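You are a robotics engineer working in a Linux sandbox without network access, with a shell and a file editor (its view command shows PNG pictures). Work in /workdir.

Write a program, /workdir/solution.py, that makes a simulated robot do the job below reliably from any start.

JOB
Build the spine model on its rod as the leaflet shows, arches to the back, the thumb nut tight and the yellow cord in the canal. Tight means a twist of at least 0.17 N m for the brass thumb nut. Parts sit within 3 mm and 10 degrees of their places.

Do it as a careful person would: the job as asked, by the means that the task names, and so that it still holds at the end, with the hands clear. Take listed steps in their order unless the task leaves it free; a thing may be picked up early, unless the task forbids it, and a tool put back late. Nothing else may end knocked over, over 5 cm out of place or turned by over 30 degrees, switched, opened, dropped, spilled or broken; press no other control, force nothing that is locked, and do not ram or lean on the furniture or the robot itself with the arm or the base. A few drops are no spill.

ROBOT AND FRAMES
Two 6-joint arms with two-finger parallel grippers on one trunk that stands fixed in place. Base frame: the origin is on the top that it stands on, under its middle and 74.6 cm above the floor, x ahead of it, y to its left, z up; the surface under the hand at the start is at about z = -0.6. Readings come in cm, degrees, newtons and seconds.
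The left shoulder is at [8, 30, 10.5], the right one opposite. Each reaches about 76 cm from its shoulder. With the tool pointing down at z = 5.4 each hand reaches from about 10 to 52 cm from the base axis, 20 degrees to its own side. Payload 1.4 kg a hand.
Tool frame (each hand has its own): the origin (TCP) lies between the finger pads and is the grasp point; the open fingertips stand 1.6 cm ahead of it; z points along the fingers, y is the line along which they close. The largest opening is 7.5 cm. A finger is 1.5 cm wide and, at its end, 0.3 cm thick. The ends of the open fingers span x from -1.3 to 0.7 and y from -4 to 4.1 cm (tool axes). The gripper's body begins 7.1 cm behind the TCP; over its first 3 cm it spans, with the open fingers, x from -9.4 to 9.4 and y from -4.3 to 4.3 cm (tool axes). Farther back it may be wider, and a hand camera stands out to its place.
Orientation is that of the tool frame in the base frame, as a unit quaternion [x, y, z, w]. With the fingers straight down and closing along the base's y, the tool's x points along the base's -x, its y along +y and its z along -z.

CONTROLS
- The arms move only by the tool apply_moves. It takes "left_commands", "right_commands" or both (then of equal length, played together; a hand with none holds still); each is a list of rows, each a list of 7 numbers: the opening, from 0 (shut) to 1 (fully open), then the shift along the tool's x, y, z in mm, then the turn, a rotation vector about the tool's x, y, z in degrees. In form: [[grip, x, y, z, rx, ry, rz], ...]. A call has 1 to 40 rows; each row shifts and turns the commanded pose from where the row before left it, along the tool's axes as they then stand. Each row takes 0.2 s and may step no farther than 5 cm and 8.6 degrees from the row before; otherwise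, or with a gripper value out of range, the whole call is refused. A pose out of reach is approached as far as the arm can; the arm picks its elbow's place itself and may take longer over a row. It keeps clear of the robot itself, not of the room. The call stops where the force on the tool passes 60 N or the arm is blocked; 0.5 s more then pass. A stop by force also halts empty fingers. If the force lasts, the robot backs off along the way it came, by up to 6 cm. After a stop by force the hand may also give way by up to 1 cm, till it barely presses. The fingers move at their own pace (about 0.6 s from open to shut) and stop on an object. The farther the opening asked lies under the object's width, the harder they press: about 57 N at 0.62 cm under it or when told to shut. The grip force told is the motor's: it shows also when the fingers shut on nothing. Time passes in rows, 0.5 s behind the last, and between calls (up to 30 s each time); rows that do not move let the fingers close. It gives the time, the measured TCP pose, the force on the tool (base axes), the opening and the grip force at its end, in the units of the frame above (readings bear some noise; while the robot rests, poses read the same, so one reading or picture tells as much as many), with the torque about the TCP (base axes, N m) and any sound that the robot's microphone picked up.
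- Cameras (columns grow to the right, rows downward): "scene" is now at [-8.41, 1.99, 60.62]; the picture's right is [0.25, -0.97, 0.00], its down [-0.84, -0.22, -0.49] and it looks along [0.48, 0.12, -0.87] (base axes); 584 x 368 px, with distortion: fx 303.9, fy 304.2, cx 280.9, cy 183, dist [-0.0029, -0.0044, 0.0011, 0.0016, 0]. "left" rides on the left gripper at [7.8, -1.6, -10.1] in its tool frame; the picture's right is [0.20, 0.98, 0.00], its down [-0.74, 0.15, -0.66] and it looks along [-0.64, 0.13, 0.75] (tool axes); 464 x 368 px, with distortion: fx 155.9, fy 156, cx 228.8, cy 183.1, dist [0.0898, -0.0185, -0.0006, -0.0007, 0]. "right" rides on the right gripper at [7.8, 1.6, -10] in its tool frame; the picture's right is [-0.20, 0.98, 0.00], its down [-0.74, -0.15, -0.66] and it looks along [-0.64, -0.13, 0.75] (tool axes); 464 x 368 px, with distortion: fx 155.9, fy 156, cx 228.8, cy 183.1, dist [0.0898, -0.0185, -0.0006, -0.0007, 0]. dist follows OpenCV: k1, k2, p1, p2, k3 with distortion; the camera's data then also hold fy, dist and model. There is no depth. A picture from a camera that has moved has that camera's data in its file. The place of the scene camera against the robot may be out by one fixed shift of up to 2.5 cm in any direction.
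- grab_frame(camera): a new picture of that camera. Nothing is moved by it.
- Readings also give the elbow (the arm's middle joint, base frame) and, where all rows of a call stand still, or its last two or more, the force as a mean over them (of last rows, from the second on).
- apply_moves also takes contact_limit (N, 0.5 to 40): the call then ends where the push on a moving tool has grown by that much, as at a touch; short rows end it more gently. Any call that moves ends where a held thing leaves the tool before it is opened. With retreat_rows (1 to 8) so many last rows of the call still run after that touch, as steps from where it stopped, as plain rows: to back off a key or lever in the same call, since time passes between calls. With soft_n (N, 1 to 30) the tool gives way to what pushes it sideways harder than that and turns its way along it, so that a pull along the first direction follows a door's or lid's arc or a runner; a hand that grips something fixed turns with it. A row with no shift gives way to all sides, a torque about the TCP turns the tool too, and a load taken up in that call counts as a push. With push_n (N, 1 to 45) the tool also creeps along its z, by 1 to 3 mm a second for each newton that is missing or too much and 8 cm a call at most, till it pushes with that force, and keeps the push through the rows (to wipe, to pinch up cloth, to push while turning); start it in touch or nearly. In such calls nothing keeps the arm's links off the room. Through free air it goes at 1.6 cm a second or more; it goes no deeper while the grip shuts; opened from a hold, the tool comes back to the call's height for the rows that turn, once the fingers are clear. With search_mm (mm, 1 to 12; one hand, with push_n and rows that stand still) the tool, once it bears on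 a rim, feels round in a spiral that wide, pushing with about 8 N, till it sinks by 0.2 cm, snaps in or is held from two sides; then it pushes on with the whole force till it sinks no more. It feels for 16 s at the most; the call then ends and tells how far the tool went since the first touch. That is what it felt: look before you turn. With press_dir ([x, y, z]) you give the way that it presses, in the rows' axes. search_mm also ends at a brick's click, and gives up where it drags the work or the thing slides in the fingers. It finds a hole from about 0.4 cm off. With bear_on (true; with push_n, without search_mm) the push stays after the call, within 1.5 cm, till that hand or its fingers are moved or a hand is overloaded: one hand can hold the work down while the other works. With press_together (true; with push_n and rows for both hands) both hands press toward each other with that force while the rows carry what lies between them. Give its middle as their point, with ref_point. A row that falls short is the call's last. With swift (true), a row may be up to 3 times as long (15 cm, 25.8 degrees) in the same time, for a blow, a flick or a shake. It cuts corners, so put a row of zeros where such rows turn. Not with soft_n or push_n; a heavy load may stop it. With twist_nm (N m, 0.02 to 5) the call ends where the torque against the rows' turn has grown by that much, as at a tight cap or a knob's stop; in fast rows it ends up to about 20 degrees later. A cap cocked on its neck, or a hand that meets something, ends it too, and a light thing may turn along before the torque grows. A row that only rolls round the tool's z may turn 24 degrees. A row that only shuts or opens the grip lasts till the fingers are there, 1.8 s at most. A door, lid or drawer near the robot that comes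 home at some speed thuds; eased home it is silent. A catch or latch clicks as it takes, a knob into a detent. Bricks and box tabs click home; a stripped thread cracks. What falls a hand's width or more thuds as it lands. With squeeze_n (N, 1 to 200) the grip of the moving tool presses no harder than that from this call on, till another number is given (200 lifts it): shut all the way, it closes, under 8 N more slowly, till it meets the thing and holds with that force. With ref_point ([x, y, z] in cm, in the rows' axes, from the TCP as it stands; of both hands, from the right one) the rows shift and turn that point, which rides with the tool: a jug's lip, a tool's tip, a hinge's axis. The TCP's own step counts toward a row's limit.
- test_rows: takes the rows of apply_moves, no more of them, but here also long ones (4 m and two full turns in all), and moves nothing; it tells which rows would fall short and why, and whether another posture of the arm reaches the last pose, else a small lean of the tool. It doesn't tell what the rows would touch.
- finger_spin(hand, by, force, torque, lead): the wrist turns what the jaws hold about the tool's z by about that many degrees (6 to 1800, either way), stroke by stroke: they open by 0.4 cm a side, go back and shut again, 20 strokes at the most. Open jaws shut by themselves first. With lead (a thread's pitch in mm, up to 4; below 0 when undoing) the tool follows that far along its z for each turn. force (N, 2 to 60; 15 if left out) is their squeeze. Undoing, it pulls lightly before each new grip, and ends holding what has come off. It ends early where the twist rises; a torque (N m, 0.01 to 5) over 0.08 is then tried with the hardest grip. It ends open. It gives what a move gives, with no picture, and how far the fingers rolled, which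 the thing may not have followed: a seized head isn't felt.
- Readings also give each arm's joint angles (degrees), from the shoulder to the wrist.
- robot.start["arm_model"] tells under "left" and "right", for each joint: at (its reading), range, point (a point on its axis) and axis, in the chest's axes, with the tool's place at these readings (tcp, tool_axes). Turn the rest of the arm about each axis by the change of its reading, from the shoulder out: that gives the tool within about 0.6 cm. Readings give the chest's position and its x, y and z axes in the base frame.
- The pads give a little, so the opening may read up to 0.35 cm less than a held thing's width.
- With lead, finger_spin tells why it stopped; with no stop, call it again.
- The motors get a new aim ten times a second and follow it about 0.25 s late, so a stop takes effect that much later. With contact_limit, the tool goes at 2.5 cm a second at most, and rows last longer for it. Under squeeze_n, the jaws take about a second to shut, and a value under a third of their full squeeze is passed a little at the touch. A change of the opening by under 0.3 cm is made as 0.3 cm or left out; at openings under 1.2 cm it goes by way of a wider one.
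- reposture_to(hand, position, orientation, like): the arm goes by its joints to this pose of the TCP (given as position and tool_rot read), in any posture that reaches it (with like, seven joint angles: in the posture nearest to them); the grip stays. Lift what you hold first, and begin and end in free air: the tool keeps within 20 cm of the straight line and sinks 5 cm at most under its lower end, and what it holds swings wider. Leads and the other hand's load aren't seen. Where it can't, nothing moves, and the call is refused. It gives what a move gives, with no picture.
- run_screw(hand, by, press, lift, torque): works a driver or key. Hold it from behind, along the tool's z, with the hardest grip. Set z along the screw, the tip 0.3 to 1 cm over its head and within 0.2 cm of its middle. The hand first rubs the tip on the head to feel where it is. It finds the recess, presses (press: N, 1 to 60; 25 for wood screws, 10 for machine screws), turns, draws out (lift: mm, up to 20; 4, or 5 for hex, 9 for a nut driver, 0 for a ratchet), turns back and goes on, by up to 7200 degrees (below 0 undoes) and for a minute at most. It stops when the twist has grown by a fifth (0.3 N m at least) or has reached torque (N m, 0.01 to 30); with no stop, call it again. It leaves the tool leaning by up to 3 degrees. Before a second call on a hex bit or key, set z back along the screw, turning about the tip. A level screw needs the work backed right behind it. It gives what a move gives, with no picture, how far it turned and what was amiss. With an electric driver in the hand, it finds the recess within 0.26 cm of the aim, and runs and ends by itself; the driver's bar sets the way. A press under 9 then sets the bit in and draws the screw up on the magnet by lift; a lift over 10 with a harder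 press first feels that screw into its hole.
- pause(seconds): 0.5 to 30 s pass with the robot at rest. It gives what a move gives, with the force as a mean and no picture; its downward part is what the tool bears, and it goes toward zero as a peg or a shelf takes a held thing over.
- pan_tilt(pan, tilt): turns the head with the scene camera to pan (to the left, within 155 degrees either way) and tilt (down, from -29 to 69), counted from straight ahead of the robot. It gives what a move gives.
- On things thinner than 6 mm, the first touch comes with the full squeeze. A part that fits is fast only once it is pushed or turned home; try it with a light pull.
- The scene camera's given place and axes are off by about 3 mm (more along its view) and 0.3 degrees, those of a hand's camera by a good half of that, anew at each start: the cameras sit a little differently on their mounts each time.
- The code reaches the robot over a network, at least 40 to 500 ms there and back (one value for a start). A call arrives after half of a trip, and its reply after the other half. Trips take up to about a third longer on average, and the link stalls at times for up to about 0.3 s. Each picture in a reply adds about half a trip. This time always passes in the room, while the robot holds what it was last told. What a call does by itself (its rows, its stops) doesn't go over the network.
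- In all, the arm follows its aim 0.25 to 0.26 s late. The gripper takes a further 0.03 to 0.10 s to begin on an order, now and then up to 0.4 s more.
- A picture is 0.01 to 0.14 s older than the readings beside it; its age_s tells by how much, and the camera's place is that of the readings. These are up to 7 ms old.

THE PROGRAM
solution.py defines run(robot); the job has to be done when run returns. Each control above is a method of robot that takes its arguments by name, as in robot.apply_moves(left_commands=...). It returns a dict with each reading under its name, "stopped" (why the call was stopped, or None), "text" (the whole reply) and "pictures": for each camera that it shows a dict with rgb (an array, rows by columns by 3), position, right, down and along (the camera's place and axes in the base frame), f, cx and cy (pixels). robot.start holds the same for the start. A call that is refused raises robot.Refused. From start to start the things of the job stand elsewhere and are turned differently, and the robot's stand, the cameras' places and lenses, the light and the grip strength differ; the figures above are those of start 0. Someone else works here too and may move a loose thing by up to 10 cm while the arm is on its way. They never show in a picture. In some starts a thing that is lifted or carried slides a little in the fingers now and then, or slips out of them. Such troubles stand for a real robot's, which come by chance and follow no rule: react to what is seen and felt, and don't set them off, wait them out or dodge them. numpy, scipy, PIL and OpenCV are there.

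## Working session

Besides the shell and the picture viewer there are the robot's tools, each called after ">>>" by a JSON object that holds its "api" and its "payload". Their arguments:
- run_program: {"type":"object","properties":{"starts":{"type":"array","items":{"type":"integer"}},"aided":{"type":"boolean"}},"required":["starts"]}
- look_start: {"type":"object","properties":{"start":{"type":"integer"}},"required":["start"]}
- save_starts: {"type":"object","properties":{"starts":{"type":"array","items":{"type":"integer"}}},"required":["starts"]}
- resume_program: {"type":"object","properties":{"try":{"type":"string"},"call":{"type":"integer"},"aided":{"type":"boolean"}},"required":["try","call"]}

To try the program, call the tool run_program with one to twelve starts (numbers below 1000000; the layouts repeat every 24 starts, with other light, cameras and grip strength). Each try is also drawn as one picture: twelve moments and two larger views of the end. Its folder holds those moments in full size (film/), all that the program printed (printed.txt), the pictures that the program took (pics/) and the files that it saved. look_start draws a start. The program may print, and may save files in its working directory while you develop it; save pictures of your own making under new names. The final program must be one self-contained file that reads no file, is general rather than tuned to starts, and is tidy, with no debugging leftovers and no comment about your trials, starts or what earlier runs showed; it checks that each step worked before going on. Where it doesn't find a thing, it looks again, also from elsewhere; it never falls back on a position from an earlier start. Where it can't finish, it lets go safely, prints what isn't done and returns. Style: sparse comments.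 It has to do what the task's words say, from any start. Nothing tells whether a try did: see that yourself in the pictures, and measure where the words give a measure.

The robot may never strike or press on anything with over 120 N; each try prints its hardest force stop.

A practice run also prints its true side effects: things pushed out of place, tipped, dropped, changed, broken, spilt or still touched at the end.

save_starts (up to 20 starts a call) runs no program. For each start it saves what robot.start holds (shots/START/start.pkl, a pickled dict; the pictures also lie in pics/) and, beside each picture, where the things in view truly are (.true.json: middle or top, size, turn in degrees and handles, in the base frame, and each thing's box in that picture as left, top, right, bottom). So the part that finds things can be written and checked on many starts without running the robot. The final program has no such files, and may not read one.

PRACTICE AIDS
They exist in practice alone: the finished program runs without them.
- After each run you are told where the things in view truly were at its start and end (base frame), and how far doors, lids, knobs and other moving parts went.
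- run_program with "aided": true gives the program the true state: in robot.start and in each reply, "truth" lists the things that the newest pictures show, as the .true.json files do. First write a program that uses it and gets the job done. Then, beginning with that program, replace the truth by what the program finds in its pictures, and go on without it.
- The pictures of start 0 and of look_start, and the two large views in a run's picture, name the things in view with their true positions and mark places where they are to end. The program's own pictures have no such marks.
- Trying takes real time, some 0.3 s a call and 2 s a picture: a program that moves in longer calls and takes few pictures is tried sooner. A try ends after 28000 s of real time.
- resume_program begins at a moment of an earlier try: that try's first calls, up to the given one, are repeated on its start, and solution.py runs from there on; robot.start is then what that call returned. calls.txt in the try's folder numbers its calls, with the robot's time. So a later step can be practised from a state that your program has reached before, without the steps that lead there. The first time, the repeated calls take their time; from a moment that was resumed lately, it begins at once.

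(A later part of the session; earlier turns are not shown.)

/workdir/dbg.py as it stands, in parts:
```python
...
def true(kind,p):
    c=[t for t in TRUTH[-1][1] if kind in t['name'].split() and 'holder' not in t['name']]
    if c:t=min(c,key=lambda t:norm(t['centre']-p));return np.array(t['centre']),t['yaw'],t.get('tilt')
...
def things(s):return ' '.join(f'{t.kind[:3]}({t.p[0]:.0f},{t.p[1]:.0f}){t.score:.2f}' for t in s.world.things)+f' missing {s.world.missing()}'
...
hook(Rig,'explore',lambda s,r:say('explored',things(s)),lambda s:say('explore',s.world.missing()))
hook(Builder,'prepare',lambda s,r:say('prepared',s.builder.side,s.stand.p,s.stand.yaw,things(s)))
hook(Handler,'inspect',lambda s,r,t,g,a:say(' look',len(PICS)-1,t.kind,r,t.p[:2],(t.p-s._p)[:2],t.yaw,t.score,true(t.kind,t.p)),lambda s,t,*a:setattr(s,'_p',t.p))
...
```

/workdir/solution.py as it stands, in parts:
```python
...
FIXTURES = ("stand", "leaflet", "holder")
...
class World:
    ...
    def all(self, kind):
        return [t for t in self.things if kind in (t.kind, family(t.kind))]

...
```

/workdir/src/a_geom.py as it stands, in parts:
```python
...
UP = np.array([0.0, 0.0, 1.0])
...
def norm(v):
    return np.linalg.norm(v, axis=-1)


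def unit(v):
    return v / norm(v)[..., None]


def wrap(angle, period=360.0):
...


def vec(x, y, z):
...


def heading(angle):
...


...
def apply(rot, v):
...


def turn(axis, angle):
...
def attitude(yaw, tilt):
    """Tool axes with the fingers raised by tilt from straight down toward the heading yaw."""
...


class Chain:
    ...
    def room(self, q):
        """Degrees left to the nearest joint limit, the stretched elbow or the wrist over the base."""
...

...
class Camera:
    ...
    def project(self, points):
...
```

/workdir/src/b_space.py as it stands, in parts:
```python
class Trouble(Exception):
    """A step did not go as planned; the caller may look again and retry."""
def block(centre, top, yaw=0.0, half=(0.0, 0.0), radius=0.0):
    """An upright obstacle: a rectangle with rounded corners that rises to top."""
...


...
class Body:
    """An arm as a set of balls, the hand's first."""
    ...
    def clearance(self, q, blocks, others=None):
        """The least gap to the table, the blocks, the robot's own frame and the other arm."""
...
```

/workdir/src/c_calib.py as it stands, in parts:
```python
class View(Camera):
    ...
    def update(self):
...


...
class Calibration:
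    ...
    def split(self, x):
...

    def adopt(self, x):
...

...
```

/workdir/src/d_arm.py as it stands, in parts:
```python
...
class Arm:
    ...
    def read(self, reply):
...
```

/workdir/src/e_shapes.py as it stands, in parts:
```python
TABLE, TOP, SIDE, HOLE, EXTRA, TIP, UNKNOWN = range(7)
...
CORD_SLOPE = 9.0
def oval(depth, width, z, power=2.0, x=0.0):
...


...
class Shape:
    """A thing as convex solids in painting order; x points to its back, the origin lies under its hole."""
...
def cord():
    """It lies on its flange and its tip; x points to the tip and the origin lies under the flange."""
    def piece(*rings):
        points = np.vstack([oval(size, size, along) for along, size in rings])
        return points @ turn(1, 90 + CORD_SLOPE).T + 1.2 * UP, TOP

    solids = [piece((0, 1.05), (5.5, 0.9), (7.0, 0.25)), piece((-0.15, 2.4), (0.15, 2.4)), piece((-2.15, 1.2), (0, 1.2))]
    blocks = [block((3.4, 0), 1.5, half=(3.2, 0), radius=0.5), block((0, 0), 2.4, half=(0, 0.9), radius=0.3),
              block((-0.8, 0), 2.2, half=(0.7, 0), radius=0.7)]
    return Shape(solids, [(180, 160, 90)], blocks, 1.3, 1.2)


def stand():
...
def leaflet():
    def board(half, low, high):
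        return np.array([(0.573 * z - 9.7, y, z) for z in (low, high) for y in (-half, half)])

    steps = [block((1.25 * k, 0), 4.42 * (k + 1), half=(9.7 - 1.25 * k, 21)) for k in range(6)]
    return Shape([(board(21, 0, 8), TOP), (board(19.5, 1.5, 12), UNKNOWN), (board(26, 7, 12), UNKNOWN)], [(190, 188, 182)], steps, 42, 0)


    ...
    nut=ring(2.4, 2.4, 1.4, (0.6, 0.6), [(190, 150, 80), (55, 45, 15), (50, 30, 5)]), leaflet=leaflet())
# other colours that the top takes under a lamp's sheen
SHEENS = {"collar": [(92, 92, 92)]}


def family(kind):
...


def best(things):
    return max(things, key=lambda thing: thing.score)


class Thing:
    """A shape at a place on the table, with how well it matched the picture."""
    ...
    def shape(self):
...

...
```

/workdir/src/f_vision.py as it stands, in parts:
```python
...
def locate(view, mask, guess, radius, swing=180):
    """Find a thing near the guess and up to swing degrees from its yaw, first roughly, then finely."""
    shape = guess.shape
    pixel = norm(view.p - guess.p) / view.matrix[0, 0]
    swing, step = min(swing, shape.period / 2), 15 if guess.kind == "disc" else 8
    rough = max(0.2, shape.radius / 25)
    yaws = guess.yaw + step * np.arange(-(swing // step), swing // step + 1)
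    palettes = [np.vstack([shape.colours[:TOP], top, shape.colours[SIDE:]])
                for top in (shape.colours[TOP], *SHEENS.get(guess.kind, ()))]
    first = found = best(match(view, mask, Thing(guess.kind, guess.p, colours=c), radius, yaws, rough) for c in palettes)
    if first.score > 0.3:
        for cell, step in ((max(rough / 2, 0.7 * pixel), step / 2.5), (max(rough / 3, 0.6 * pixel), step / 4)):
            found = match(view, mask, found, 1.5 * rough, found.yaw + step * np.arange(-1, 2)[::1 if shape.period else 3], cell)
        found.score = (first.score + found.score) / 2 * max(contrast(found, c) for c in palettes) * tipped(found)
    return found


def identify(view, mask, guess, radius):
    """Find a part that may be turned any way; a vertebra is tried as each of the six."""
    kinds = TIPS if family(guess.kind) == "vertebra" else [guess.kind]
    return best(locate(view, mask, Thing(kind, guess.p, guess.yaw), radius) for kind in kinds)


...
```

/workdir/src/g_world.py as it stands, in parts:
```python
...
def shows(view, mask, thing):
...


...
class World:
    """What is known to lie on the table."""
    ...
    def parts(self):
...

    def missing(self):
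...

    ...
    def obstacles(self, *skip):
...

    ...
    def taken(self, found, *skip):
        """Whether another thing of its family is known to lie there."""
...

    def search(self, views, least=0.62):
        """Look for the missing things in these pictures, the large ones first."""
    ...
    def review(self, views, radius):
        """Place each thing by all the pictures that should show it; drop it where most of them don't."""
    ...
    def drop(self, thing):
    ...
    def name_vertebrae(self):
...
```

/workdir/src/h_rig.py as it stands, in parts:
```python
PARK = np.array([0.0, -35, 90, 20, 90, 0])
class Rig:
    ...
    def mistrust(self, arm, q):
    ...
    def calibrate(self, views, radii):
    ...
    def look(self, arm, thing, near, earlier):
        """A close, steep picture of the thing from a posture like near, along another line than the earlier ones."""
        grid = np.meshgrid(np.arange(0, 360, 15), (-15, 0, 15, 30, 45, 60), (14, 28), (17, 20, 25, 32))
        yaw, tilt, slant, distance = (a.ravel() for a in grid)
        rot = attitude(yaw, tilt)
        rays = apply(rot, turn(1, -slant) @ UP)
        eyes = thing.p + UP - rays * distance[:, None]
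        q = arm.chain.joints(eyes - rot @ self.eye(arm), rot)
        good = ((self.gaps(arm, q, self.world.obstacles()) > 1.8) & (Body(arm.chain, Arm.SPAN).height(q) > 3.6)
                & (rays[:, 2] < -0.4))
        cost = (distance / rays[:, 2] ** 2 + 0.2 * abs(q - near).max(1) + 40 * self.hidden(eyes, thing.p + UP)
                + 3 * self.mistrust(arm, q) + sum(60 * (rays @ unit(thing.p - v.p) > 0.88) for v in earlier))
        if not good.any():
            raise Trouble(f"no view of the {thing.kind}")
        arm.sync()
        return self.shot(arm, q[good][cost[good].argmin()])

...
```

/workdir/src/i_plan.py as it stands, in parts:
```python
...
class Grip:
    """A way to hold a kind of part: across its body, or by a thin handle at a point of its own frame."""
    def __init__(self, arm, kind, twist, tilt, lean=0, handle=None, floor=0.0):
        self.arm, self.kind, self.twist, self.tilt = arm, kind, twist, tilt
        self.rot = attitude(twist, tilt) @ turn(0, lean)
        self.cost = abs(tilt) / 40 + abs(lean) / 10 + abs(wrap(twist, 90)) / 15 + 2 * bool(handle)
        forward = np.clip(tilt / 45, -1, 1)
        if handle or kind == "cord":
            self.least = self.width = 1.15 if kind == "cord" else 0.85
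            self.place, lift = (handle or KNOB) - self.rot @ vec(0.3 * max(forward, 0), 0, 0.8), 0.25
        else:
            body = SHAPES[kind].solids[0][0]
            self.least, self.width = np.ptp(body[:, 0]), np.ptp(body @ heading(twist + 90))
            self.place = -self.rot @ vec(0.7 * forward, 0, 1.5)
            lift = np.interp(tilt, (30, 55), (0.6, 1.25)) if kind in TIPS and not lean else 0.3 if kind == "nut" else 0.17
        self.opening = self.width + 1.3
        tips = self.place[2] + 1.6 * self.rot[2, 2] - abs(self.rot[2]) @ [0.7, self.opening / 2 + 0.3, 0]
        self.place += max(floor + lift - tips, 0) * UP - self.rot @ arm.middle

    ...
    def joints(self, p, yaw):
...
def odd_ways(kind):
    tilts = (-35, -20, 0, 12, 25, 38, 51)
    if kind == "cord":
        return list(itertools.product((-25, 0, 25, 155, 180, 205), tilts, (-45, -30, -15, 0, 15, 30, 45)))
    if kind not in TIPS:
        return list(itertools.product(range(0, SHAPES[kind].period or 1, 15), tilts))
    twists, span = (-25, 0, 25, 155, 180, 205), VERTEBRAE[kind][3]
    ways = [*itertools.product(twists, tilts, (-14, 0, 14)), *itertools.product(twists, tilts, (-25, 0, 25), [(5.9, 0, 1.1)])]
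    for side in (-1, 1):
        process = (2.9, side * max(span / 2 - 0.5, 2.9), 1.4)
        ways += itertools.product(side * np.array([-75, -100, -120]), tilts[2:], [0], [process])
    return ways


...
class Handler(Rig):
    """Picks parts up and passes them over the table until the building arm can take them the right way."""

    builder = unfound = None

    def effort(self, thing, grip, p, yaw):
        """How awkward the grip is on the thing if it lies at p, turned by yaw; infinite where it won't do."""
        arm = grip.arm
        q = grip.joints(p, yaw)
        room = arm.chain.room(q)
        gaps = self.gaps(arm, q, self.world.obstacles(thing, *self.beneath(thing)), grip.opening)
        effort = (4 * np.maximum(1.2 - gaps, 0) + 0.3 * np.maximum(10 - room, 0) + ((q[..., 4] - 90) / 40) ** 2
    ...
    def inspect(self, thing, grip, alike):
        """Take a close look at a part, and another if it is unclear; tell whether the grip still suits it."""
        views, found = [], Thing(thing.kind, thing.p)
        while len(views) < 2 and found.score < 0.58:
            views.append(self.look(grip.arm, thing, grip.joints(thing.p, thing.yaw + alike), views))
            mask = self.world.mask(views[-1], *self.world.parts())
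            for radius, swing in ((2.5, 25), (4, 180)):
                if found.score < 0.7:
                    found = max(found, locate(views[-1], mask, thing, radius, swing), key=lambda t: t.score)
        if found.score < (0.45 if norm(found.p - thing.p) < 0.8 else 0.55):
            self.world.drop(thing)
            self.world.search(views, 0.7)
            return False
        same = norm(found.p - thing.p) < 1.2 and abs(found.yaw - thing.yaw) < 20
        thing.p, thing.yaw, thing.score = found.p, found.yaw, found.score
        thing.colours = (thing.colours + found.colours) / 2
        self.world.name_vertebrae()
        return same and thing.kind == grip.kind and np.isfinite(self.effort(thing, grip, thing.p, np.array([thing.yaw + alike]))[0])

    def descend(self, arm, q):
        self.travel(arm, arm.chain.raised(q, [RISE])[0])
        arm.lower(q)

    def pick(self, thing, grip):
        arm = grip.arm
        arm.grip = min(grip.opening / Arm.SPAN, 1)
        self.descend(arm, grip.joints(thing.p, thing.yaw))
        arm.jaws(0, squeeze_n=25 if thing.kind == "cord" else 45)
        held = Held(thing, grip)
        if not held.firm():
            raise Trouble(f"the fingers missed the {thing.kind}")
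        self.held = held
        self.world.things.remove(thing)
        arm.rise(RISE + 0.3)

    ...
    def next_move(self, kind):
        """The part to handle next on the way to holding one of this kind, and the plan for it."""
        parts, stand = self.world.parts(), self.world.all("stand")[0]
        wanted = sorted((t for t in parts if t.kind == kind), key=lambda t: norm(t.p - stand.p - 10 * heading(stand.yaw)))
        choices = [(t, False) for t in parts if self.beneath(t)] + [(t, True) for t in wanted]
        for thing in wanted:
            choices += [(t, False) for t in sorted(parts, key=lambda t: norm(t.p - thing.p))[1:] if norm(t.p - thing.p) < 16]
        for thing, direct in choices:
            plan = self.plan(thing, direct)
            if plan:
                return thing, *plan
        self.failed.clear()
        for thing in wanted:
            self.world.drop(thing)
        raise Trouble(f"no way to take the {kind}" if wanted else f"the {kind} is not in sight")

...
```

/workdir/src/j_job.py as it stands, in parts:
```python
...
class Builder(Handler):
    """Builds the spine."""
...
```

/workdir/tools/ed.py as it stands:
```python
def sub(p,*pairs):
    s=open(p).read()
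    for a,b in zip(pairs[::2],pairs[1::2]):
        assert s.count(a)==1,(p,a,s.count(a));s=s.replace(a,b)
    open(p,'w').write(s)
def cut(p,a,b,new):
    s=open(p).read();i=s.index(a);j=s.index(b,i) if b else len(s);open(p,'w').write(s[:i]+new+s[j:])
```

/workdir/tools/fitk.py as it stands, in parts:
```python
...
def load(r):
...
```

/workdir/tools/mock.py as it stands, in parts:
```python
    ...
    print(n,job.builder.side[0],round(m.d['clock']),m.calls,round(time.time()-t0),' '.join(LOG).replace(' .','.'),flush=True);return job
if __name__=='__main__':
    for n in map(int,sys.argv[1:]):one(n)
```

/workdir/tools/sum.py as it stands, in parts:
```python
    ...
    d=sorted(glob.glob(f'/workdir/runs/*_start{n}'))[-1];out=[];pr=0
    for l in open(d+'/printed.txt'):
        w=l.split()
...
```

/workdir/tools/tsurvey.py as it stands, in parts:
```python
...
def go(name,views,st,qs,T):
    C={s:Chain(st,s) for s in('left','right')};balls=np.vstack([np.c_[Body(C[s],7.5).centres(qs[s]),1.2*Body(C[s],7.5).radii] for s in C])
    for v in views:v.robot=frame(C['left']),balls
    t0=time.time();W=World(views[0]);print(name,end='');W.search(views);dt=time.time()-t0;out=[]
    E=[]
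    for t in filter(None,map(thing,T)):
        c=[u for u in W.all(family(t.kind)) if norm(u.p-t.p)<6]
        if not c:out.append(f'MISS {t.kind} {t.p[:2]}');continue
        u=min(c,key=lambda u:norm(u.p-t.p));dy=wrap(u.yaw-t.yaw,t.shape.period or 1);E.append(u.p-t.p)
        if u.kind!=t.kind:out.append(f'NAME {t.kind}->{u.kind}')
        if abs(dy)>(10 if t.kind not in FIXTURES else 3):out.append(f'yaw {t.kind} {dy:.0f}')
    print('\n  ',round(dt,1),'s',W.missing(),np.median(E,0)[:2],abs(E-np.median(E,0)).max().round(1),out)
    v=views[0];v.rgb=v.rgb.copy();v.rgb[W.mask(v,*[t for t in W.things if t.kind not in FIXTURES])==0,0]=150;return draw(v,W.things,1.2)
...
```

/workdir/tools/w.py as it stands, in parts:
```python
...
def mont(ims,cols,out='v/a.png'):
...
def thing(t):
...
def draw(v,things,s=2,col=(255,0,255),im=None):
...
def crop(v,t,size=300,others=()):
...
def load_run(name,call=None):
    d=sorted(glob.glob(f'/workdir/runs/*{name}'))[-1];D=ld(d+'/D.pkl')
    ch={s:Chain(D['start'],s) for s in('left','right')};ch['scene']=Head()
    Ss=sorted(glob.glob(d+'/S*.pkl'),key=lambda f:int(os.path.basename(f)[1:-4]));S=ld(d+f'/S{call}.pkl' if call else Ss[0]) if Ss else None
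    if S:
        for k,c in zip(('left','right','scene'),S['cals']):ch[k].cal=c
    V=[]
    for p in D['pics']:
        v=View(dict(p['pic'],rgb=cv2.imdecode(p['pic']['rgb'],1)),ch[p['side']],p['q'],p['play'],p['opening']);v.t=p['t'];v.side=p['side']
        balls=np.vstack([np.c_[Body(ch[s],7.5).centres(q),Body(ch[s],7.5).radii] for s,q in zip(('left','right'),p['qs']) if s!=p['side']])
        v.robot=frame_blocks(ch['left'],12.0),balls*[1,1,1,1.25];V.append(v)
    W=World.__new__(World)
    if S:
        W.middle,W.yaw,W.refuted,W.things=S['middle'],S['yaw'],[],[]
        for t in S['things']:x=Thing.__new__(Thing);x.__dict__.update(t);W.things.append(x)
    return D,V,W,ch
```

```bash
cd /workdir && sed -i 's/def best(things)/def strongest(things)/' src/e_shapes.py && sed -i 's/= best(match/= strongest(match/; s/return best(locate/return strongest(locate/' src/f_vision.py && cat > /tmp/e.py <<'E'
import sys;sys.path.insert(0,'tools')
from ed import *
sub('src/h_rig.py','''        grid = np.meshgrid(np.arange(0, 360, 15), (-15, 0, 15, 30, 45, 60), (14, 28), (17, 20, 25, 32))
        yaw, tilt, slant, distance = (a.ravel() for a in grid)
        rot = attitude(yaw, tilt)
        rays = apply(rot, turn(1, -slant) @ UP)
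''','''        sights = unit(np.array([(-0.25, 0, 1), (-0.53, 0, 1), (-0.25, 0.55, 1), (-0.25, -0.55, 1)]))
        grid = np.meshgrid(np.arange(0, 360, 15), (-15, 0, 15, 30, 45, 60), range(len(sights)), (17, 20, 25, 32))
        yaw, tilt, sight, distance = (a.ravel() for a in grid)
        rot = attitude(yaw, tilt)
        rays = apply(rot, sights[sight])
''','''                + 3 * self.mistrust(arm, q) + sum(''','''                + 10 * abs(sights[sight, 1]) + 3 * self.mistrust(arm, q)
                + sum(''')
cut('src/i_plan.py','''        while len(views) < 2 and found.score < 0.58:''','''    def descend(''','''        while len(views) < 2 and found.score < 0.6:
            views.append(self.look(grip.arm, thing, grip.joints(thing.p, thing.yaw + alike), views))
            mask = self.world.mask(views[-1], *self.world.parts())
            fits = locate(views[-1], mask, thing, 2.5, 25), identify(views[-1], mask, thing, 4)
            found = strongest([found, *(fit for fit in fits if not self.world.taken(fit, thing))])
        if found.score < (0.45 if norm(found.p - thing.p) < 0.8 else 0.55):
            self.world.drop(thing)
            self.world.search(views, 0.7)
            return False
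        same = norm(found.p - thing.p) < 2.5 and abs(found.yaw - thing.yaw) < 20
        thing.p, thing.yaw, thing.score = found.p, found.yaw, found.score
        thing.colours = (thing.colours + found.colours) / 2 if same else found.colours
        self.world.name_vertebrae()
        return same and thing.kind == grip.kind and np.isfinite(self.effort(thing, grip, thing.p, np.array([thing.yaw + alike]))[0])

''')
sub('src/i_plan.py','''        self.held = held
        self.world.things.remove(thing)
''','''        if grip.square:
            thing.gauged = arm.opening
            self.world.name_vertebrae()
        if thing.kind != grip.kind:
            raise Trouble(f"by its width this is not the {grip.kind} one")
        self.held, self.handled = held, thing
        self.world.things.remove(thing)
''','''        forward = np.clip''','''        self.square = twist % 180 == 0 and not lean and not handle
        forward = np.clip''',
'builder = unfound = None','builder = unfound = handled = None',
'''        wanted = sorted((t for t in parts if t.kind == kind), key=lambda t: norm(t.p - stand.p - 10 * heading(stand.yaw)))
''','''        wanted = sorted((t for t in parts if t.kind == kind),
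                        key=lambda t: (t is not self.handled, norm(t.p - stand.p - 10 * heading(stand.yaw))))
''')
E
python3 /tmp/e.py; cat >> tools/w.py <<'E'
def job(name,call=None):
    D,V,W,ch=load_run(name,call)
    class R:start=D['start'];Refused=Exception
    j=Builder(R);j.calibration.adopt(np.concatenate([ch[k].cal for k in('left','right','scene')]));j.world=W;j.builder=j.arms[0];j.D,j.V=D,V
    for a in j.arms:a.q=a.aim=a.goal=PARK
    return j
E
cat > /tmp/a.py <<'E'
exec(open('tools/w.py').read())
j=job('036_start52');W=j.world;arm=j.arms[0]
b=[t for t in W.things if t.p[1]>65 and t.p[0]>50]
if not b:b=[Thing('blue',[0,0,0])];W.things+=b
b=b[0];b.kind='blue';print(W.all('leaflet')[0].p,W.all('leaflet')[0].yaw,arm.chain.low,arm.chain.high,arm.chain.crank,arm.chain.links,arm.chain.base,arm.chain.hand)
for p,y in (((57.1,69.3,0),86),((57.7,71,0),71)):
    b.p=np.array(p,float);b.yaw=y;o=[]
    for w in odd_ways('blue'):
        g=Grip(arm,'blue',*w);q=g.joints(b.p,np.array([b.yaw]));r=arm.chain.room(q)[0]
        if r>-5:o.append((round(float(r),1),round(float(Body(arm.chain,g.opening).clearance(q,W.obstacles(b))[0]),1),[int(x) for x in w[:3]],len(w)))
    print(sorted(o)[::-1])
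E
python3 /tmp/a.py
```

```text
[56.88 40.75  0.  ] 1.121830685276181 [-148.  -88.    2.  -88.    2. -118.] [173. 118. 175.  88. 178. 118.] 13.736402453719847 [ 2.   26.41 25.23  7.4 ] [ 5.99 29.97 10.51] [ 4.4  -0.01 16.63]
[(19.5, -1.8, [-25, 51, 14], 3), (14.4, -2.5, [0, 51, 14], 3), (13.5, -2.1, [-25, 51, 0], 3), (10.6, 0.7, [-75, 51, 0], 4), (9.6, -1.8, [0, 51, 25], 4), (6.5, 0.5, [-25, 51, 25], 4), (-0.8, -9.0, [-25, 38, 14], 3), (-3.6, -9.0, [-25, 51, -14], 3)]
[(14.6, -1.8, [0, 51, 14], 3), (13.7, -1.5, [-25, 51, 14], 3), (12.7, -1.8, [-25, 51, 0], 3), (7.7, -3.0, [-25, 51, -14], 3), (0.6, -9.0, [25, 51, 14], 3), (0.3, -9.0, [0, 51, 0], 3), (-1.5, -9.0, [205, -35, -14], 3)]
```

```bash
cd /workdir && cat > /tmp/e.py <<'E'
import sys;sys.path.insert(0,'tools')
from ed import *
sub('src/i_plan.py','side * np.array([-75, -100, -120]), tilts[2:], [0], [process]','side * np.array([-60, -80, -100, -120]), tilts[2:], (-25, 0, 25), [process]')
sub('src/e_shapes.py','''    steps = [block((1.25 * k, 0), 4.42 * (k + 1), half=(9.7 - 1.25 * k, 21)) for k in range(6)]
    return Shape([(board(21, 0, 8), TOP), (board(19.5, 1.5, 12), UNKNOWN), (board(26, 7, 12), UNKNOWN)], [(190, 188, 182)], steps, 42, 0)''',
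'''    levels = (0, 2, 4, 6.5, 9.5, 13, 17, 21.5, 26.5)
    steps = [block((0.286 * low, 0), high, half=(9.7 - 0.286 * low, 21)) for low, high in zip(levels, levels[1:])]
    solids = [(board(21, 0, 8), TOP), (board(19.5, 1.5, 12), UNKNOWN), (board(26, 7, 12), UNKNOWN)]
    return Shape(solids, [(190, 188, 182)], steps, 42, 0)''')
E
python3 /tmp/e.py; python3 /tmp/a.py; cat > tools/prep.py <<'E'
# offline replay of survey + calibration + search on the pictures of runs
exec(open('tools/w.py').read())
from multiprocessing import Pool
cv2.setNumThreads(1)
def truths(D,t1):
    T=[]
    for tt,l in D['truth']:
        if tt<=t1:
            for x in filter(None,map(thing,l)):
                if not any(u.kind==x.kind and norm(u.p-x.p)<2 for u in T):T.append(x)
    return T
def report(W,T,tol):
    out=[];E=[];used=[]
    for t in T:
        c=[u for u in W.all(family(t.kind)) if norm(u.p-t.p)<5]
        if not c:out.append(f'MISS {t.kind}{t.p[:2].round()}');continue
        u=min(c,key=lambda u:norm(u.p-t.p));dy=wrap(u.yaw-t.yaw,t.shape.period or 1);E.append(u.p-t.p);used.append(u)
        if u.kind!=t.kind:out.append(f'NAME {t.kind}->{u.kind}')
        if abs(dy)>(10 if t.kind not in FIXTURES else 3):out.append(f'yaw {t.kind} {dy:.0f}')
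    E=norm(E-np.median(E,0));out+=[f'off {u.kind} {e:.1f}' for u,e in zip(used,E) if e>tol]
    return out+[f'FALSE {u.kind}{u.p[:2].round()}{u.score:.2f}' for u in W.things if u not in used and (u.kind not in FIXTURES or any(t.kind==u.kind for t in T))]
def go(name):
    j=job(name);V=j.V;C=j.calibration;C.adopt(C.mean)
    t1=float([l for l in open(sorted(glob.glob(f'runs/*{name}'))[-1]+'/printed.txt') if ' prepared ' in l][0].split()[0])+.6
    V=[v for v in V if v.t<t1];T=truths(j.D,t1)
    for v in V:v.update()
    t0=time.time();W=j.world=World(V[2]);W.search(V[:3]);a=report(W,T,2.0);t2=time.time()
    j.calibrate(V[:18],(4.5,3));m=W.missing();W.search(V[:18]);e=j.calibrate(V[18:],(1.5,));W.review(C.views,1.0)
    print(name,round(t2-t0),a,'\n    ',round(time.time()-t2),round(e*156,2),m,report(W,T,.8),'low',[f'{t.kind[:3]}{t.score:.2f}' for t in W.things if t.score<.72],flush=True)
if __name__=='__main__':Pool(4).map(go,sys.argv[1:],1)
E
nproc; OMP_NUM_THREADS=1 OPENBLAS_NUM_THREADS=1 python3 tools/prep.py 036_start58 036_start52 036_start53 036_start54 027_start49 027_start55 020_start27 020_start35
```

```text
[56.88 40.75  0.  ] 1.121830685276181 [-148.  -88.    2.  -88.    2. -118.] [173. 118. 175.  88. 178. 118.] 13.736402453719847 [ 2.   26.41 25.23  7.4 ] [ 5.99 29.97 10.51] [ 4.4  -0.01 16.63]
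[(22.6, -0.5, [-80, 51, -25], 4), (20.2, -0.5, [-100, 51, -25], 4), (19.7, -0.5, [-60, 51, -25], 4), (19.5, -1.8, [-25, 51, 14], 3), (16.3, 0.7, [-60, 51, 0], 4), (14.4, -2.7, [0, 51, 14], 3), (13.5, -2.3, [-25, 51, 0], 3), (11.5, 2.0, [-100, 38, -25], 4), (11.0, 2.1, [-80, 38, -25], 4), (10.3, -0.5, [-120, 51, -25], 4), (9.6, -1.8, [0, 51, 25], 4), (7.1, 0.7, [-80, 51, 0], 4), (6.5, 0.5, [-25, 51, 25], 4), (3.0, 2.4, [-120, 38, -25], 4), (1.5, -0.6, [-60, 38, -25], 4), (-0.8, -9.0, [-25, 38, 14], 3), (-3.6, -9.0, [-25, 51, -14], 3)]
[(15.5, -0.5, [-60, 51, -25], 4), (14.6, -1.8, [0, 51, 14], 3), (14.0, -0.5, [-80, 51, -25], 4), (13.7, -1.2, [-25, 51, 14], 3), (12.7, -1.8, [-25, 51, 0], 3), (7.7, -3.1, [-25, 51, -14], 3), (1.5, -0.5, [-100, 51, -25], 4), (0.6, -9.0, [25, 51, 14], 3), (0.3, -9.0, [0, 51, 0], 3), (-1.5, -9.0, [205, -35, -14], 3)]
2
036_start58 30 [] 
     22 nan [] [] low ['cor0.66']
036_start53 29 ['MISS cord[ 56. -14.]'] 
     35 nan ['cord'] ['MISS cord[ 56. -14.]'] low ['pur0.66', 'dis0.65']
036_start52 23 ['MISS orange[15. 45.]', 'MISS blue[57. 69.]'] 
     46 nan ['vertebra'] ['MISS yellow[17. 68.]', 'MISS blue[57. 69.]', 'MISS cord[44.  2.]', 'off leaflet 0.9'] low []
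036_start54 24 ['MISS yellow[16. 60.]'] 
     52 nan ['vertebra'] ['MISS yellow[16. 60.]'] low ['cor0.63']
027_start49 31 [] 
     23 nan [] [] low []
020_start27 26 ['NAME orange->green', 'NAME green->orange'] 
     17 nan [] ['off leaflet 0.9'] low []
020_start35 28 ['MISS disc[ 16. -36.]'] 
     15 nan ['disc'] [] low ['cor0.72']
027_start55 32 ['MISS cord[ 44. -36.]', 'MISS collar[ 61. -58.]'] 
     29 nan ['cord', 'collar'] ['MISS cord[ 44. -36.]'] low []/workdir/src/c_calib.py:122: RuntimeWarning: invalid value encountered in divide
  pairs = np.sum(across_a * b, -1) / np.hypot(norm(across_a), norm(across_b))
/workdir/src/c_calib.py:122: RuntimeWarning: invalid value encountered in divide
  pairs = np.sum(across_a * b, -1) / np.hypot(norm(across_a), norm(across_b))
/workdir/src/c_calib.py:122: RuntimeWarning: invalid value encountered in divide
  pairs = np.sum(across_a * b, -1) / np.hypot(norm(across_a), norm(across_b))
/workdir/src/c_calib.py:122: RuntimeWarning: invalid value encountered in divide
  pairs = np.sum(across_a * b, -1) / np.hypot(norm(across_a), norm(across_b))
```

```bash
cd /workdir && sed -i 's/tilts = (-35, -20, 0, 12, 25, 38, 51)/tilts = (-35, -20, 0, 12, 25, 36, 44, 51)/' src/i_plan.py && python3 /tmp/a.py | tail -1 && cat > /tmp/e.py <<'E'
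import sys;sys.path.insert(0,'tools')
from ed import *
sub('tools/w.py',"    for a in j.arms:a.q=a.aim","    for v in V:v.owner=dict(zip(('left','right','scene'),j.calibration.owners))[v.side]\n    for a in j.arms:a.q=a.aim")
E
python3 /tmp/e.py; sed -i 's/Pool(4)/Pool(2)/' tools/prep.py;  OMP_NUM_THREADS=1 OPENBLAS_NUM_THREADS=1 python3 tools/prep.py 036_start58 036_start52 036_start53 036_start54 027_start49 027_start55 020_start27 020_start35
```

```text
[(15.5, -0.5, [-60, 51, -25], 4), (14.6, -1.8, [0, 51, 14], 3), (14.0, -0.5, [-80, 51, -25], 4), (13.7, -1.2, [-25, 51, 14], 3), (12.7, -1.8, [-25, 51, 0], 3), (7.7, -3.1, [-25, 51, -14], 3), (7.5, 1.2, [-80, 44, -25], 4), (7.4, 1.2, [-60, 44, -25], 4), (4.8, -1.8, [0, 44, 14], 3), (1.5, -0.5, [-100, 51, -25], 4), (0.6, -9.0, [25, 51, 14], 3), (0.3, -9.0, [0, 51, 0], 3), (0.2, -9.0, [-25, 44, 14], 3), (-1.5, -9.0, [205, -35, -14], 3)]
036_start58 12 [] 
     10 0.14 [] ['off purple 0.8'] low ['cor0.66']
036_start52 10 ['MISS blue[57. 69.]', 'off yellow 2.1', 'off leaflet 2.6'] 
     21 0.15 ['vertebra', 'disc'] ['MISS blue[57. 69.]', 'MISS cord[44.  2.]', 'off orange 1.0', 'off yellow 3.3', 'off leaflet 1.0'] low ['gre0.72', 'yel0.71']
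036_start53 11 ['MISS cord[ 56. -14.]', 'off orange 2.1', 'off yellow 2.4', 'off leaflet 2.6'] 
     16 0.13 ['cord', 'disc'] ['MISS cord[ 56. -14.]', 'off orange 2.0'] low ['pur0.67', 'dis0.66']
036_start54 10 ['MISS yellow[16. 60.]', 'off leaflet 2.2'] 
     21 0.12 ['vertebra'] ['MISS yellow[16. 60.]'] low ['cor0.62']
027_start49 12 [] 
     11 0.15 [] [] low []
027_start55 12 ['MISS cord[ 44. -36.]', 'MISS collar[ 61. -58.]'] 
     17 nan ['cord', 'disc', 'collar'] ['MISS cord[ 44. -36.]', 'MISS collar[ 61. -58.]', 'off disc 2.1', 'off disc 2.1', 'off nut 2.5', 'off disc 3.1', 'FALSE collar[ 58. -24.]0.77'] low ['blu0.72']
020_start27 11 ['NAME red->orange', 'NAME orange->red'] 
     9 0.13 [] ['off disc 1.5', 'off leaflet 0.8'] low ['gre0.67']
020_start35 12 ['MISS disc[ 16. -36.]'] 
     12 0.13 ['disc'] [] low ['cor0.72']/workdir/src/c_calib.py:122: RuntimeWarning: invalid value encountered in divide
  pairs = np.sum(across_a * b, -1) / np.hypot(norm(across_a), norm(across_b))
/workdir/src/f_vision.py:8: RuntimeWarning: invalid value encountered in cast
  hull = cv2.convexHull(np.rint(np.clip(corners, -3000, 3000) * 16).astype(np.int32))
```

```bash
cd /workdir && cat > /tmp/a.py <<'E'
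__name__='x'
exec(open('tools/prep.py').read())
np.seterr(invalid='raise')
try:go('027_start55')
except Exception as e:
    import traceback;traceback.print_exc();tb=e.__traceback__
    while tb.tb_next:tb=tb.tb_next
    L=tb.tb_frame.f_locals;k=np.flatnonzero(norm(L['across_a'])==0);print(L['x'],L['i'][k],L['j'][k],L['self'].pairs[k][:3])
E
python3 /tmp/a.py 2>&1 | tail -20
```

```text
Traceback (most recent call last):
  File "/tmp/a.py", line 4, in <module>
    try:go('027_start55')
        ~~^^^^^^^^^^^^^^^
  File "<string>", line 28, in go
  File "/workdir/src/h_rig.py", line 121, in calibrate
    error = self.calibration.solve()
  File "/workdir/src/c_calib.py", line 135, in solve
    pairs, marks = self.misfit(x)
                   ~~~~~~~~~~~^^^
  File "/workdir/src/c_calib.py", line 122, in misfit
    pairs = np.sum(across_a * b, -1) / np.hypot(norm(across_a), norm(across_b))
            ~~~~~~~~~~~~~~~~~~~~~~~~~^~~~~~~~~~~~~~~~~~~~~~~~~~~~~~~~~~~~~~~~~~
FloatingPointError: invalid value encountered in divide
[-0.52 -0.86  0.02  1.03  0.07  0.1  -0.26  0.87  5.12 -0.79 -1.45  0.08  0.09  0.3   0.08 -0.05  0.07  0.1   0.06  0.07  0.07  0.01  0.14 -0.93  0.05 -0.76 -0.08  1.
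  0.89  0.03  1.58 -0.09  1.87  0.02  0.01  0.02  0.24 -0.01 -0.04  0.16  0.16 -0.11 -0.01 -0.   -0.1  -0.07 -0.12 -0.6   0.03 -0.94  0.19  0.01  0.1 ] [2 2 2 2 2 2 2 2 2 2 2 2 2 2 2 2 2 2 2 2 2 2 2 2 2 2 2 2 2 2 2 2 2 2 2 2 2 2 2 2 2 2 2 2 2 2 2 2 2] [23 23 23 23 23 23 23 23 23 23 23 23 23 23 23 23 23 23 23 23 23 23 23 23 23 23 23 23 23 23 23 23 23 23 23 23 23 23 23 23 23 23 23 23 23 23 23 23 23] [[ 2.   23.   -0.68  0.02  0.73 -0.68  0.02  0.73]
 [ 2.   23.    0.69 -0.16  0.71  0.69 -0.16  0.71]
 [ 2.   23.    0.67 -0.04  0.74  0.67 -0.04  0.74]]
```

```bash
cd /workdir && cat > /tmp/a.py <<'E'
__name__='x'
exec(open('tools/prep.py').read())
ims=[]
for name in('036_start52','036_start53','036_start54','027_start55'):
    j=job(name);V=j.V[:23];W=j.world;T=truths(j.D,V[-1].t)
    ds=[t for t in T if t.kind=='disc'];print(name,sorted(round(float(norm(a.p-b.p)),1) for a,b in itertools.combinations(ds,2))[:3])
    t=[t for t in T if t.kind=='cord'][0];o=[]
    for i,v in enumerate(V):
        m=W.mask(v,*W.parts())
        if shows(v,m,t):
            f=locate(v,m,t,2,16);o.append((i,f))
    print([(i,round(float(f.score),2),(f.colours[1]-f.colours[0]).round().tolist()) for i,f in o])
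    for i,f in (o*4)[:4]:
        im=crop(V[i],f,170);ims.append(im);v=V[i];uv=v.project(f.shape.points@turn(2,f.yaw).T+f.p);c=(uv.min(0)+uv.max(0))/2;s=min(170/(np.ptp(uv,axis=0).max()*1.15+6),8)
        ims.append(cv2.getRectSubPix(draw(v,[],s),(170,170),tuple(map(float,(c+.5)*s))))
mont(ims,8)
E
python3 /tmp/a.py 2>&1 | tail -20
```

```text
036_start52 [9.3, 9.6, 10.1]
[(0, 0.68, [86.0, 63.0, 27.0]), (1, 0.62, [78.0, 54.0, 17.0]), (2, 0.68, [83.0, 61.0, 28.0]), (4, 0.31, [43.0, 27.0, -12.0]), (7, 0.53, [49.0, 26.0, -12.0]), (14, 0.26, [24.0, 6.0, -39.0]), (15, 0.45, [41.0, 20.0, -38.0]), (18, 0.41, [42.0, 25.0, -12.0]), (20, 0.09, [-6.0, -21.0, -62.0]), (21, 0.35, [29.0, 8.0, -51.0]), (22, 0.68, [83.0, 62.0, 28.0])]
036_start53 [8.6, 12.1, 15.3]
[(0, 0.56, [84.0, 53.0, 11.0]), (1, 0.53, [71.0, 43.0, 6.0]), (2, 0.51, [72.0, 45.0, 11.0]), (3, 0.28, [28.0, 13.0, -17.0]), (7, 0.2, [34.0, 22.0, 4.0])]
036_start54 [11.5, 12.8, 16.6]
[(0, 0.68, [127.0, 93.0, 47.0]), (1, 0.62, [108.0, 78.0, 30.0]), (2, 0.65, [109.0, 80.0, 40.0]), (3, 0.57, [88.0, 54.0, 14.0]), (7, 0.53, [71.0, 47.0, 18.0]), (8, 0.5, [58.0, 41.0, 23.0]), (13, 0.54, [74.0, 45.0, 2.0]), (14, 0.52, [77.0, 47.0, -6.0]), (21, 0.48, [67.0, 39.0, -6.0]), (22, 0.47, [64.0, 38.0, -7.0])]
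027_start55 [9.7, 10.8, 19.2]
[(1, 0.2, [12.0, -11.0, -44.0]), (2, 0.22, [12.0, -13.0, -49.0]), (6, 0.63, [76.0, 47.0, 18.0]), (10, 0.45, [48.0, 8.0, -28.0]), (18, 0.2, [23.0, 12.0, -2.0]), (20, 0.23, [29.0, 15.0, -3.0]), (22, 0.59, [92.0, 41.0, -5.0])]
```

View /workdir/v/a.png

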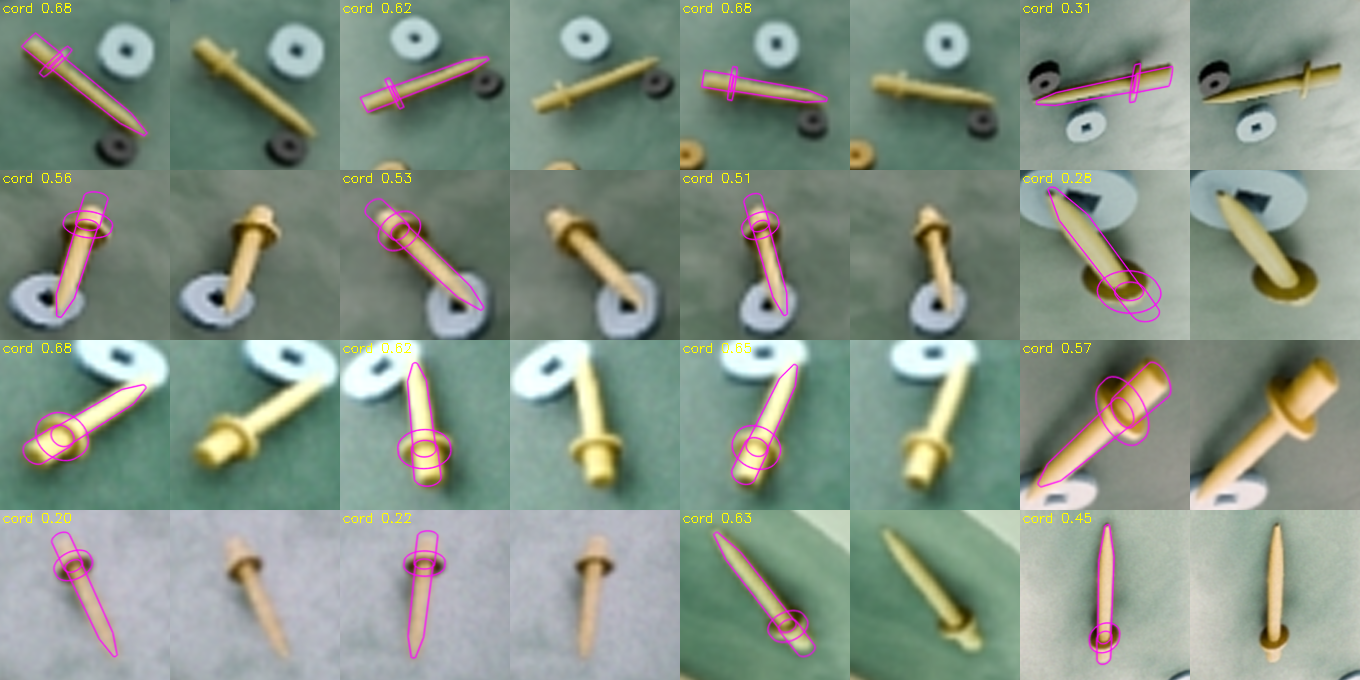

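```bash
cd /workdir && cat > /tmp/e.py <<'E'
import sys;sys.path.insert(0,'tools')
from ed import *
cut('src/e_shapes.py','''    def piece(*rings):''','''    blocks = [block((3.4''','''    def piece(*rings):
        return np.vstack([oval(size, size, along) for along, size in rings])

    flange, shaft, knob = piece((-0.15, 2.4), (0.15, 2.4)), piece((0.2, 1.1), (5.5, 0.95), (7.0, 0.25)), piece((-2.15, 1.25), (-0.2, 1.25))
    lit = [(points[-points[:, 0] > 0.6 * abs(points[:, 1])], TOP) for points in (shaft, knob)]
    solids = [(points @ turn(1, 90 + CORD_SLOPE).T + 1.2 * UP, label) for points, label in [(shaft, SIDE), (knob, SIDE), (flange, HOLE), *lit]]
''')
sub('src/e_shapes.py','[(180, 160, 90)], blocks','[(190, 170, 100), (110, 90, 40), (130, 105, 45)], blocks',
'''# other colours that the top takes under a lamp's sheen
SHEENS = {"collar": [(92, 92, 92)]}
''','''# the colours that a top and the table take under a lamp's sheen
SHEENS, GLARE = {"collar": [(92, 92, 92)]}, (145, 150, 145)
''')
sub('src/f_vision.py','''    palettes = [np.vstack([shape.colours[:TOP], top, shape.colours[SIDE:]])
                for top in (shape.colours[TOP], *SHEENS.get(guess.kind, ()))]''','''    palettes = [np.vstack([table, top, shape.colours[SIDE:]])
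                for table in (shape.colours[TABLE], GLARE) for top in (shape.colours[TOP], *SHEENS.get(guess.kind, ()))]''')
sub('tools/prep.py','e=j.calibrate(V[18:]','[v.update() for v in V];e=j.calibrate([v for v in V[18:] if v.q is not None]')
E
cp -r src /tmp/src0; python3 /tmp/e.py; cat > tools/scores.py <<'E'
# scores of true things in the views that show them
__name__='x'
exec(open('tools/prep.py').read())
S={}
for name in sys.argv[1:]:
    j=job(name);V=j.V[:23];W=j.world;T=truths(j.D,V[-1].t)
    for i,v in enumerate(V):
        m=W.mask(v,*W.parts())
        for t in T:
            if t.kind not in FIXTURES and shows(v,m,t):
                f=locate(v,m,t,2,16);S.setdefault(family(t.kind),[]).append((f.score,norm(f.p-t.p),name[-2:],i,crop(v,f,150)))
ims=[]
for k,l in S.items():
    l.sort(key=lambda x:x[0]);a=np.array([x[:2] for x in l]);print(k,len(l),np.percentile(a[:,0],[2,10,25,50,90]),np.percentile(a[a[:,0]>.55,1],[50,90,99]),[x[2:4] for x in l[:4]]);ims+=[x[4] for x in l[:18:2]]
mont(ims,9)
E
R="036_start58 036_start52 036_start53 036_start54 027_start49 027_start55 020_start27 020_start35"; mv src src1; cp -r /tmp/src0 src; python3 tools/scores.py $R; rm -r src; mv src1 src; python3 tools/scores.py $R
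```

```text
vertebra 218 [0.33 0.66 0.76 0.81 0.87] [0.55 1.42 1.52] [('55', 13), ('55', 4), ('52', 11), ('55', 4)]
collar 43 [0.61 0.77 0.84 0.87 0.91] [0.55 0.84 1.16] [('52', 20), ('52', 14), ('52', 13), ('27', 6)]
cord 58 [0.2  0.25 0.47 0.57 0.74] [0.47 0.75 1.11] [('52', 20), ('55', 1), ('53', 7), ('55', 18)]
disc 233 [0.64 0.81 0.88 0.91 0.95] [0.43 0.86 1.55] [('53', 7), ('55', 11), ('52', 4), ('52', 14)]
nut 37 [0.65 0.78 0.84 0.88 0.92] [0.61 0.82 1.36] [('55', 22), ('52', 4), ('52', 8), ('54', 12)]
vertebra 218 [0.55 0.7  0.76 0.81 0.87] [0.55 1.42 1.52] [('55', 13), ('52', 11), ('55', 4), ('49', 6)]
collar 43 [0.61 0.77 0.84 0.87 0.92] [0.55 0.85 1.16] [('52', 20), ('52', 14), ('52', 13), ('27', 6)]
cord 58 [0.61 0.68 0.71 0.76 0.83] [0.62 1.34 1.65] [('52', 18), ('53', 3), ('54', 22), ('53', 7)]
disc 233 [0.73 0.83 0.88 0.91 0.95] [0.43 0.86 1.54] [('53', 7), ('55', 11), ('54', 3), ('53', 3)]
nut 37 [0.67 0.78 0.84 0.89 0.92] [0.61 0.83 1.39] [('55', 22), ('52', 4), ('52', 8), ('54', 12)]
```

View /workdir/v/a.png

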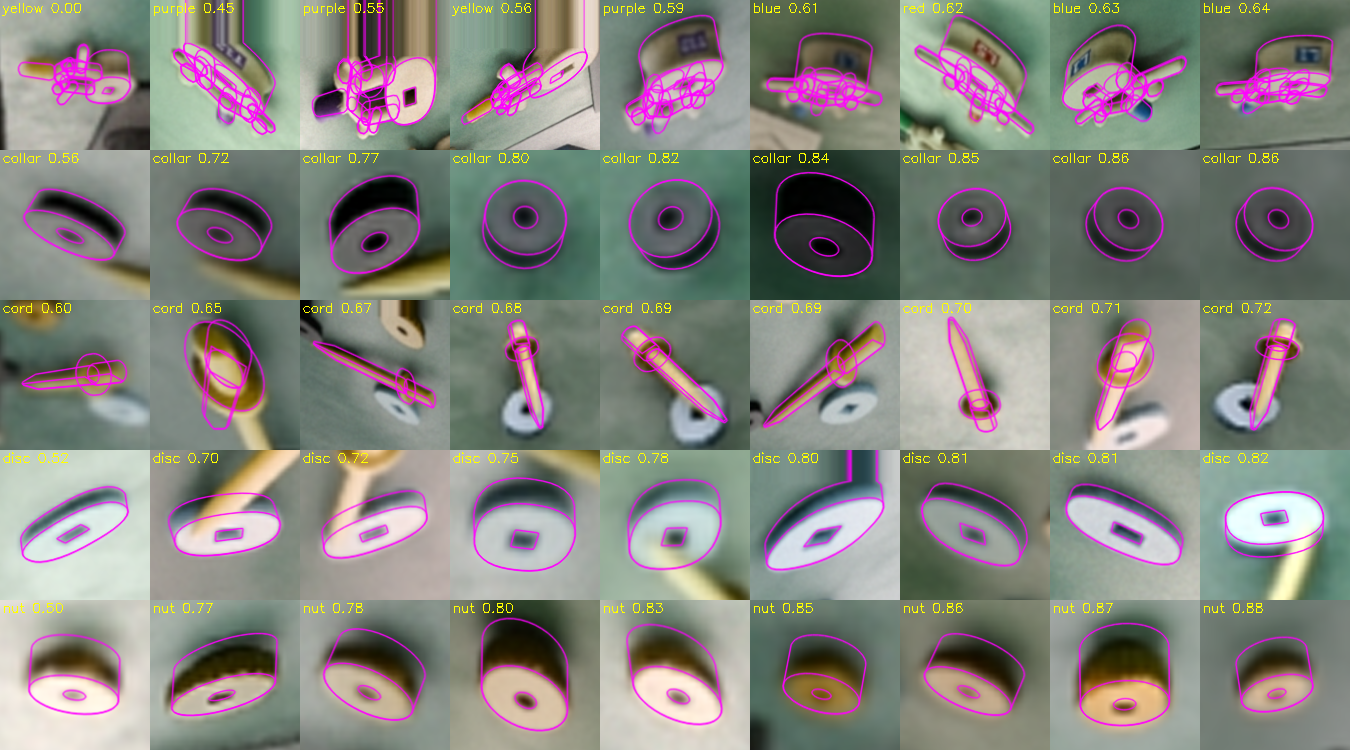

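```bash
cd /workdir && cat > /tmp/a.py <<'E'
__name__='x'
exec(open('tools/prep.py').read())
o=[]
for n in range(24):
    for f in glob.glob(f'shots/{n}/pics/*.true.json'):
        d=json.load(open(f));d=d if isinstance(d,list) else d.get('things')
        c=[t for t in d if 'cord' in t['name'] and 'holder' not in t['name']]
        if c:o.append((n,c[0].get('tilt'),c[0]['centre'][2]));break
print(o)
for name in '036_start53 036_start54 027_start49 020_start27'.split():
    j=job(name);W=j.world;d=sorted(glob.glob(f'runs/*{name}'))[-1]
    for l in open(d+'/printed.txt'):
        w=l.split()
        if len(w)>3 and w[1]=='look' and w[3]=='cord':
            v=j.V[int(w[2])];tr=[t for tt,L in j.D['truth'] if abs(tt-v.t)<.01 for t in L if 'cord model' in t['name']][0];t=thing(tr);m=W.mask(v,*W.parts())
            f=locate(v,m,t,2,16);print(name,w[2],tr['tilt'],tr['centre'][2],(f.p-t.p)@turn(2,t.yaw),round(f.yaw-t.yaw,1),round(f.score,2),'old',(vec(*map(float,l.split('[')[1].split(']')[0].split()),0)-t.p)@turn(2,t.yaw),'eye',unit(v.p-t.p)@turn(2,t.yaw))
E
python3 /tmp/a.py 2>&1 | tail -20; grep -h "gauge\|pick cord" runs/036_start5[34]/printed.txt
```

```text
[(0, 82, 0.2), (1, 82, -0.1), (2, 82, 0.0), (3, 82, 0.0), (4, 82, 0.7), (5, 91, 0.7), (6, 89, 0.6), (7, 82, -0.1), (8, 82, 0.1), (9, 82, -0.1), (10, 82, 0.6), (11, 82, 0.3), (12, 82, 0.2), (13, 82, 0.7), (14, 82, 0.1), (15, 82, 0.0), (16, 75, 0.4), (17, 82, 0.4), (18, 90, 1.1), (19, 82, 0.7), (20, 82, -0.1), (21, 82, 0.4), (22, 82, 0.6), (23, 82, 0.3)]
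036_start53 97 82 0.3 [ 0.37 -0.89  0.  ] 7.3 0.59 old [ 4.28 -0.41  0.  ] eye [ 0.26 -0.26  0.93]
036_start53 98 82 0.3 [ 0.47 -0.27  0.  ] 3.3 0.61 old [ 4.34 -0.03  0.  ] eye [ 0.24 -0.02  0.97]
036_start53 99 82 0.3 [0.5 0.1 0. ] -3.4 0.75 old [ 4.01 -0.08  0.  ] eye [0.01 0.1  1.  ]
036_start54 25 89 0.6 [-0.54 -0.16  0.  ] -0.8 0.75 old [-0.66 -0.14  0.  ] eye [-0.   -0.01  1.  ]
036_start54 82 82 0.3 [-0.19  0.32  0.  ] -0.9 0.86 old [-0.27  0.32  0.  ] eye [0.19 0.03 0.98]
027_start49 80 82 -0.1 [-0.29  0.18  0.  ] -2.0 0.79 old [-0.5   0.11  0.  ] eye [0.11 0.18 0.98]
027_start49 81 82 -0.1 [-0.29 -0.48  0.  ] 3.8 0.79 old [-0.29 -0.5   0.  ] eye [-0.05  0.    1.  ]
020_start27 46 82 0.0 [ 0.79 -0.26  0.  ] -1.9 0.82 old [ 0.65 -0.29  0.  ] eye [0.25 0.05 0.97]
020_start27 47 82 0.0 [0.67 0.13 0.  ] -1.3 0.89 old [0.56 0.15 0.  ] eye [ 0.27 -0.02  0.96]
1222  pick cord right 180 25 open 1.08 off [-0.06 -0.   -0.11]
1245  pick cord left 180 -8 open 1.08 off [ 0.03  0.   -0.27]
1278 gauge 2.31
143  pick cord right 0 25 open 1.06 off [-0.01  0.   -0.02]
1154  pick cord left 180 -8 open 1.09 off [-0.04  0.   -0.14]
1176 gauge 2.69
```

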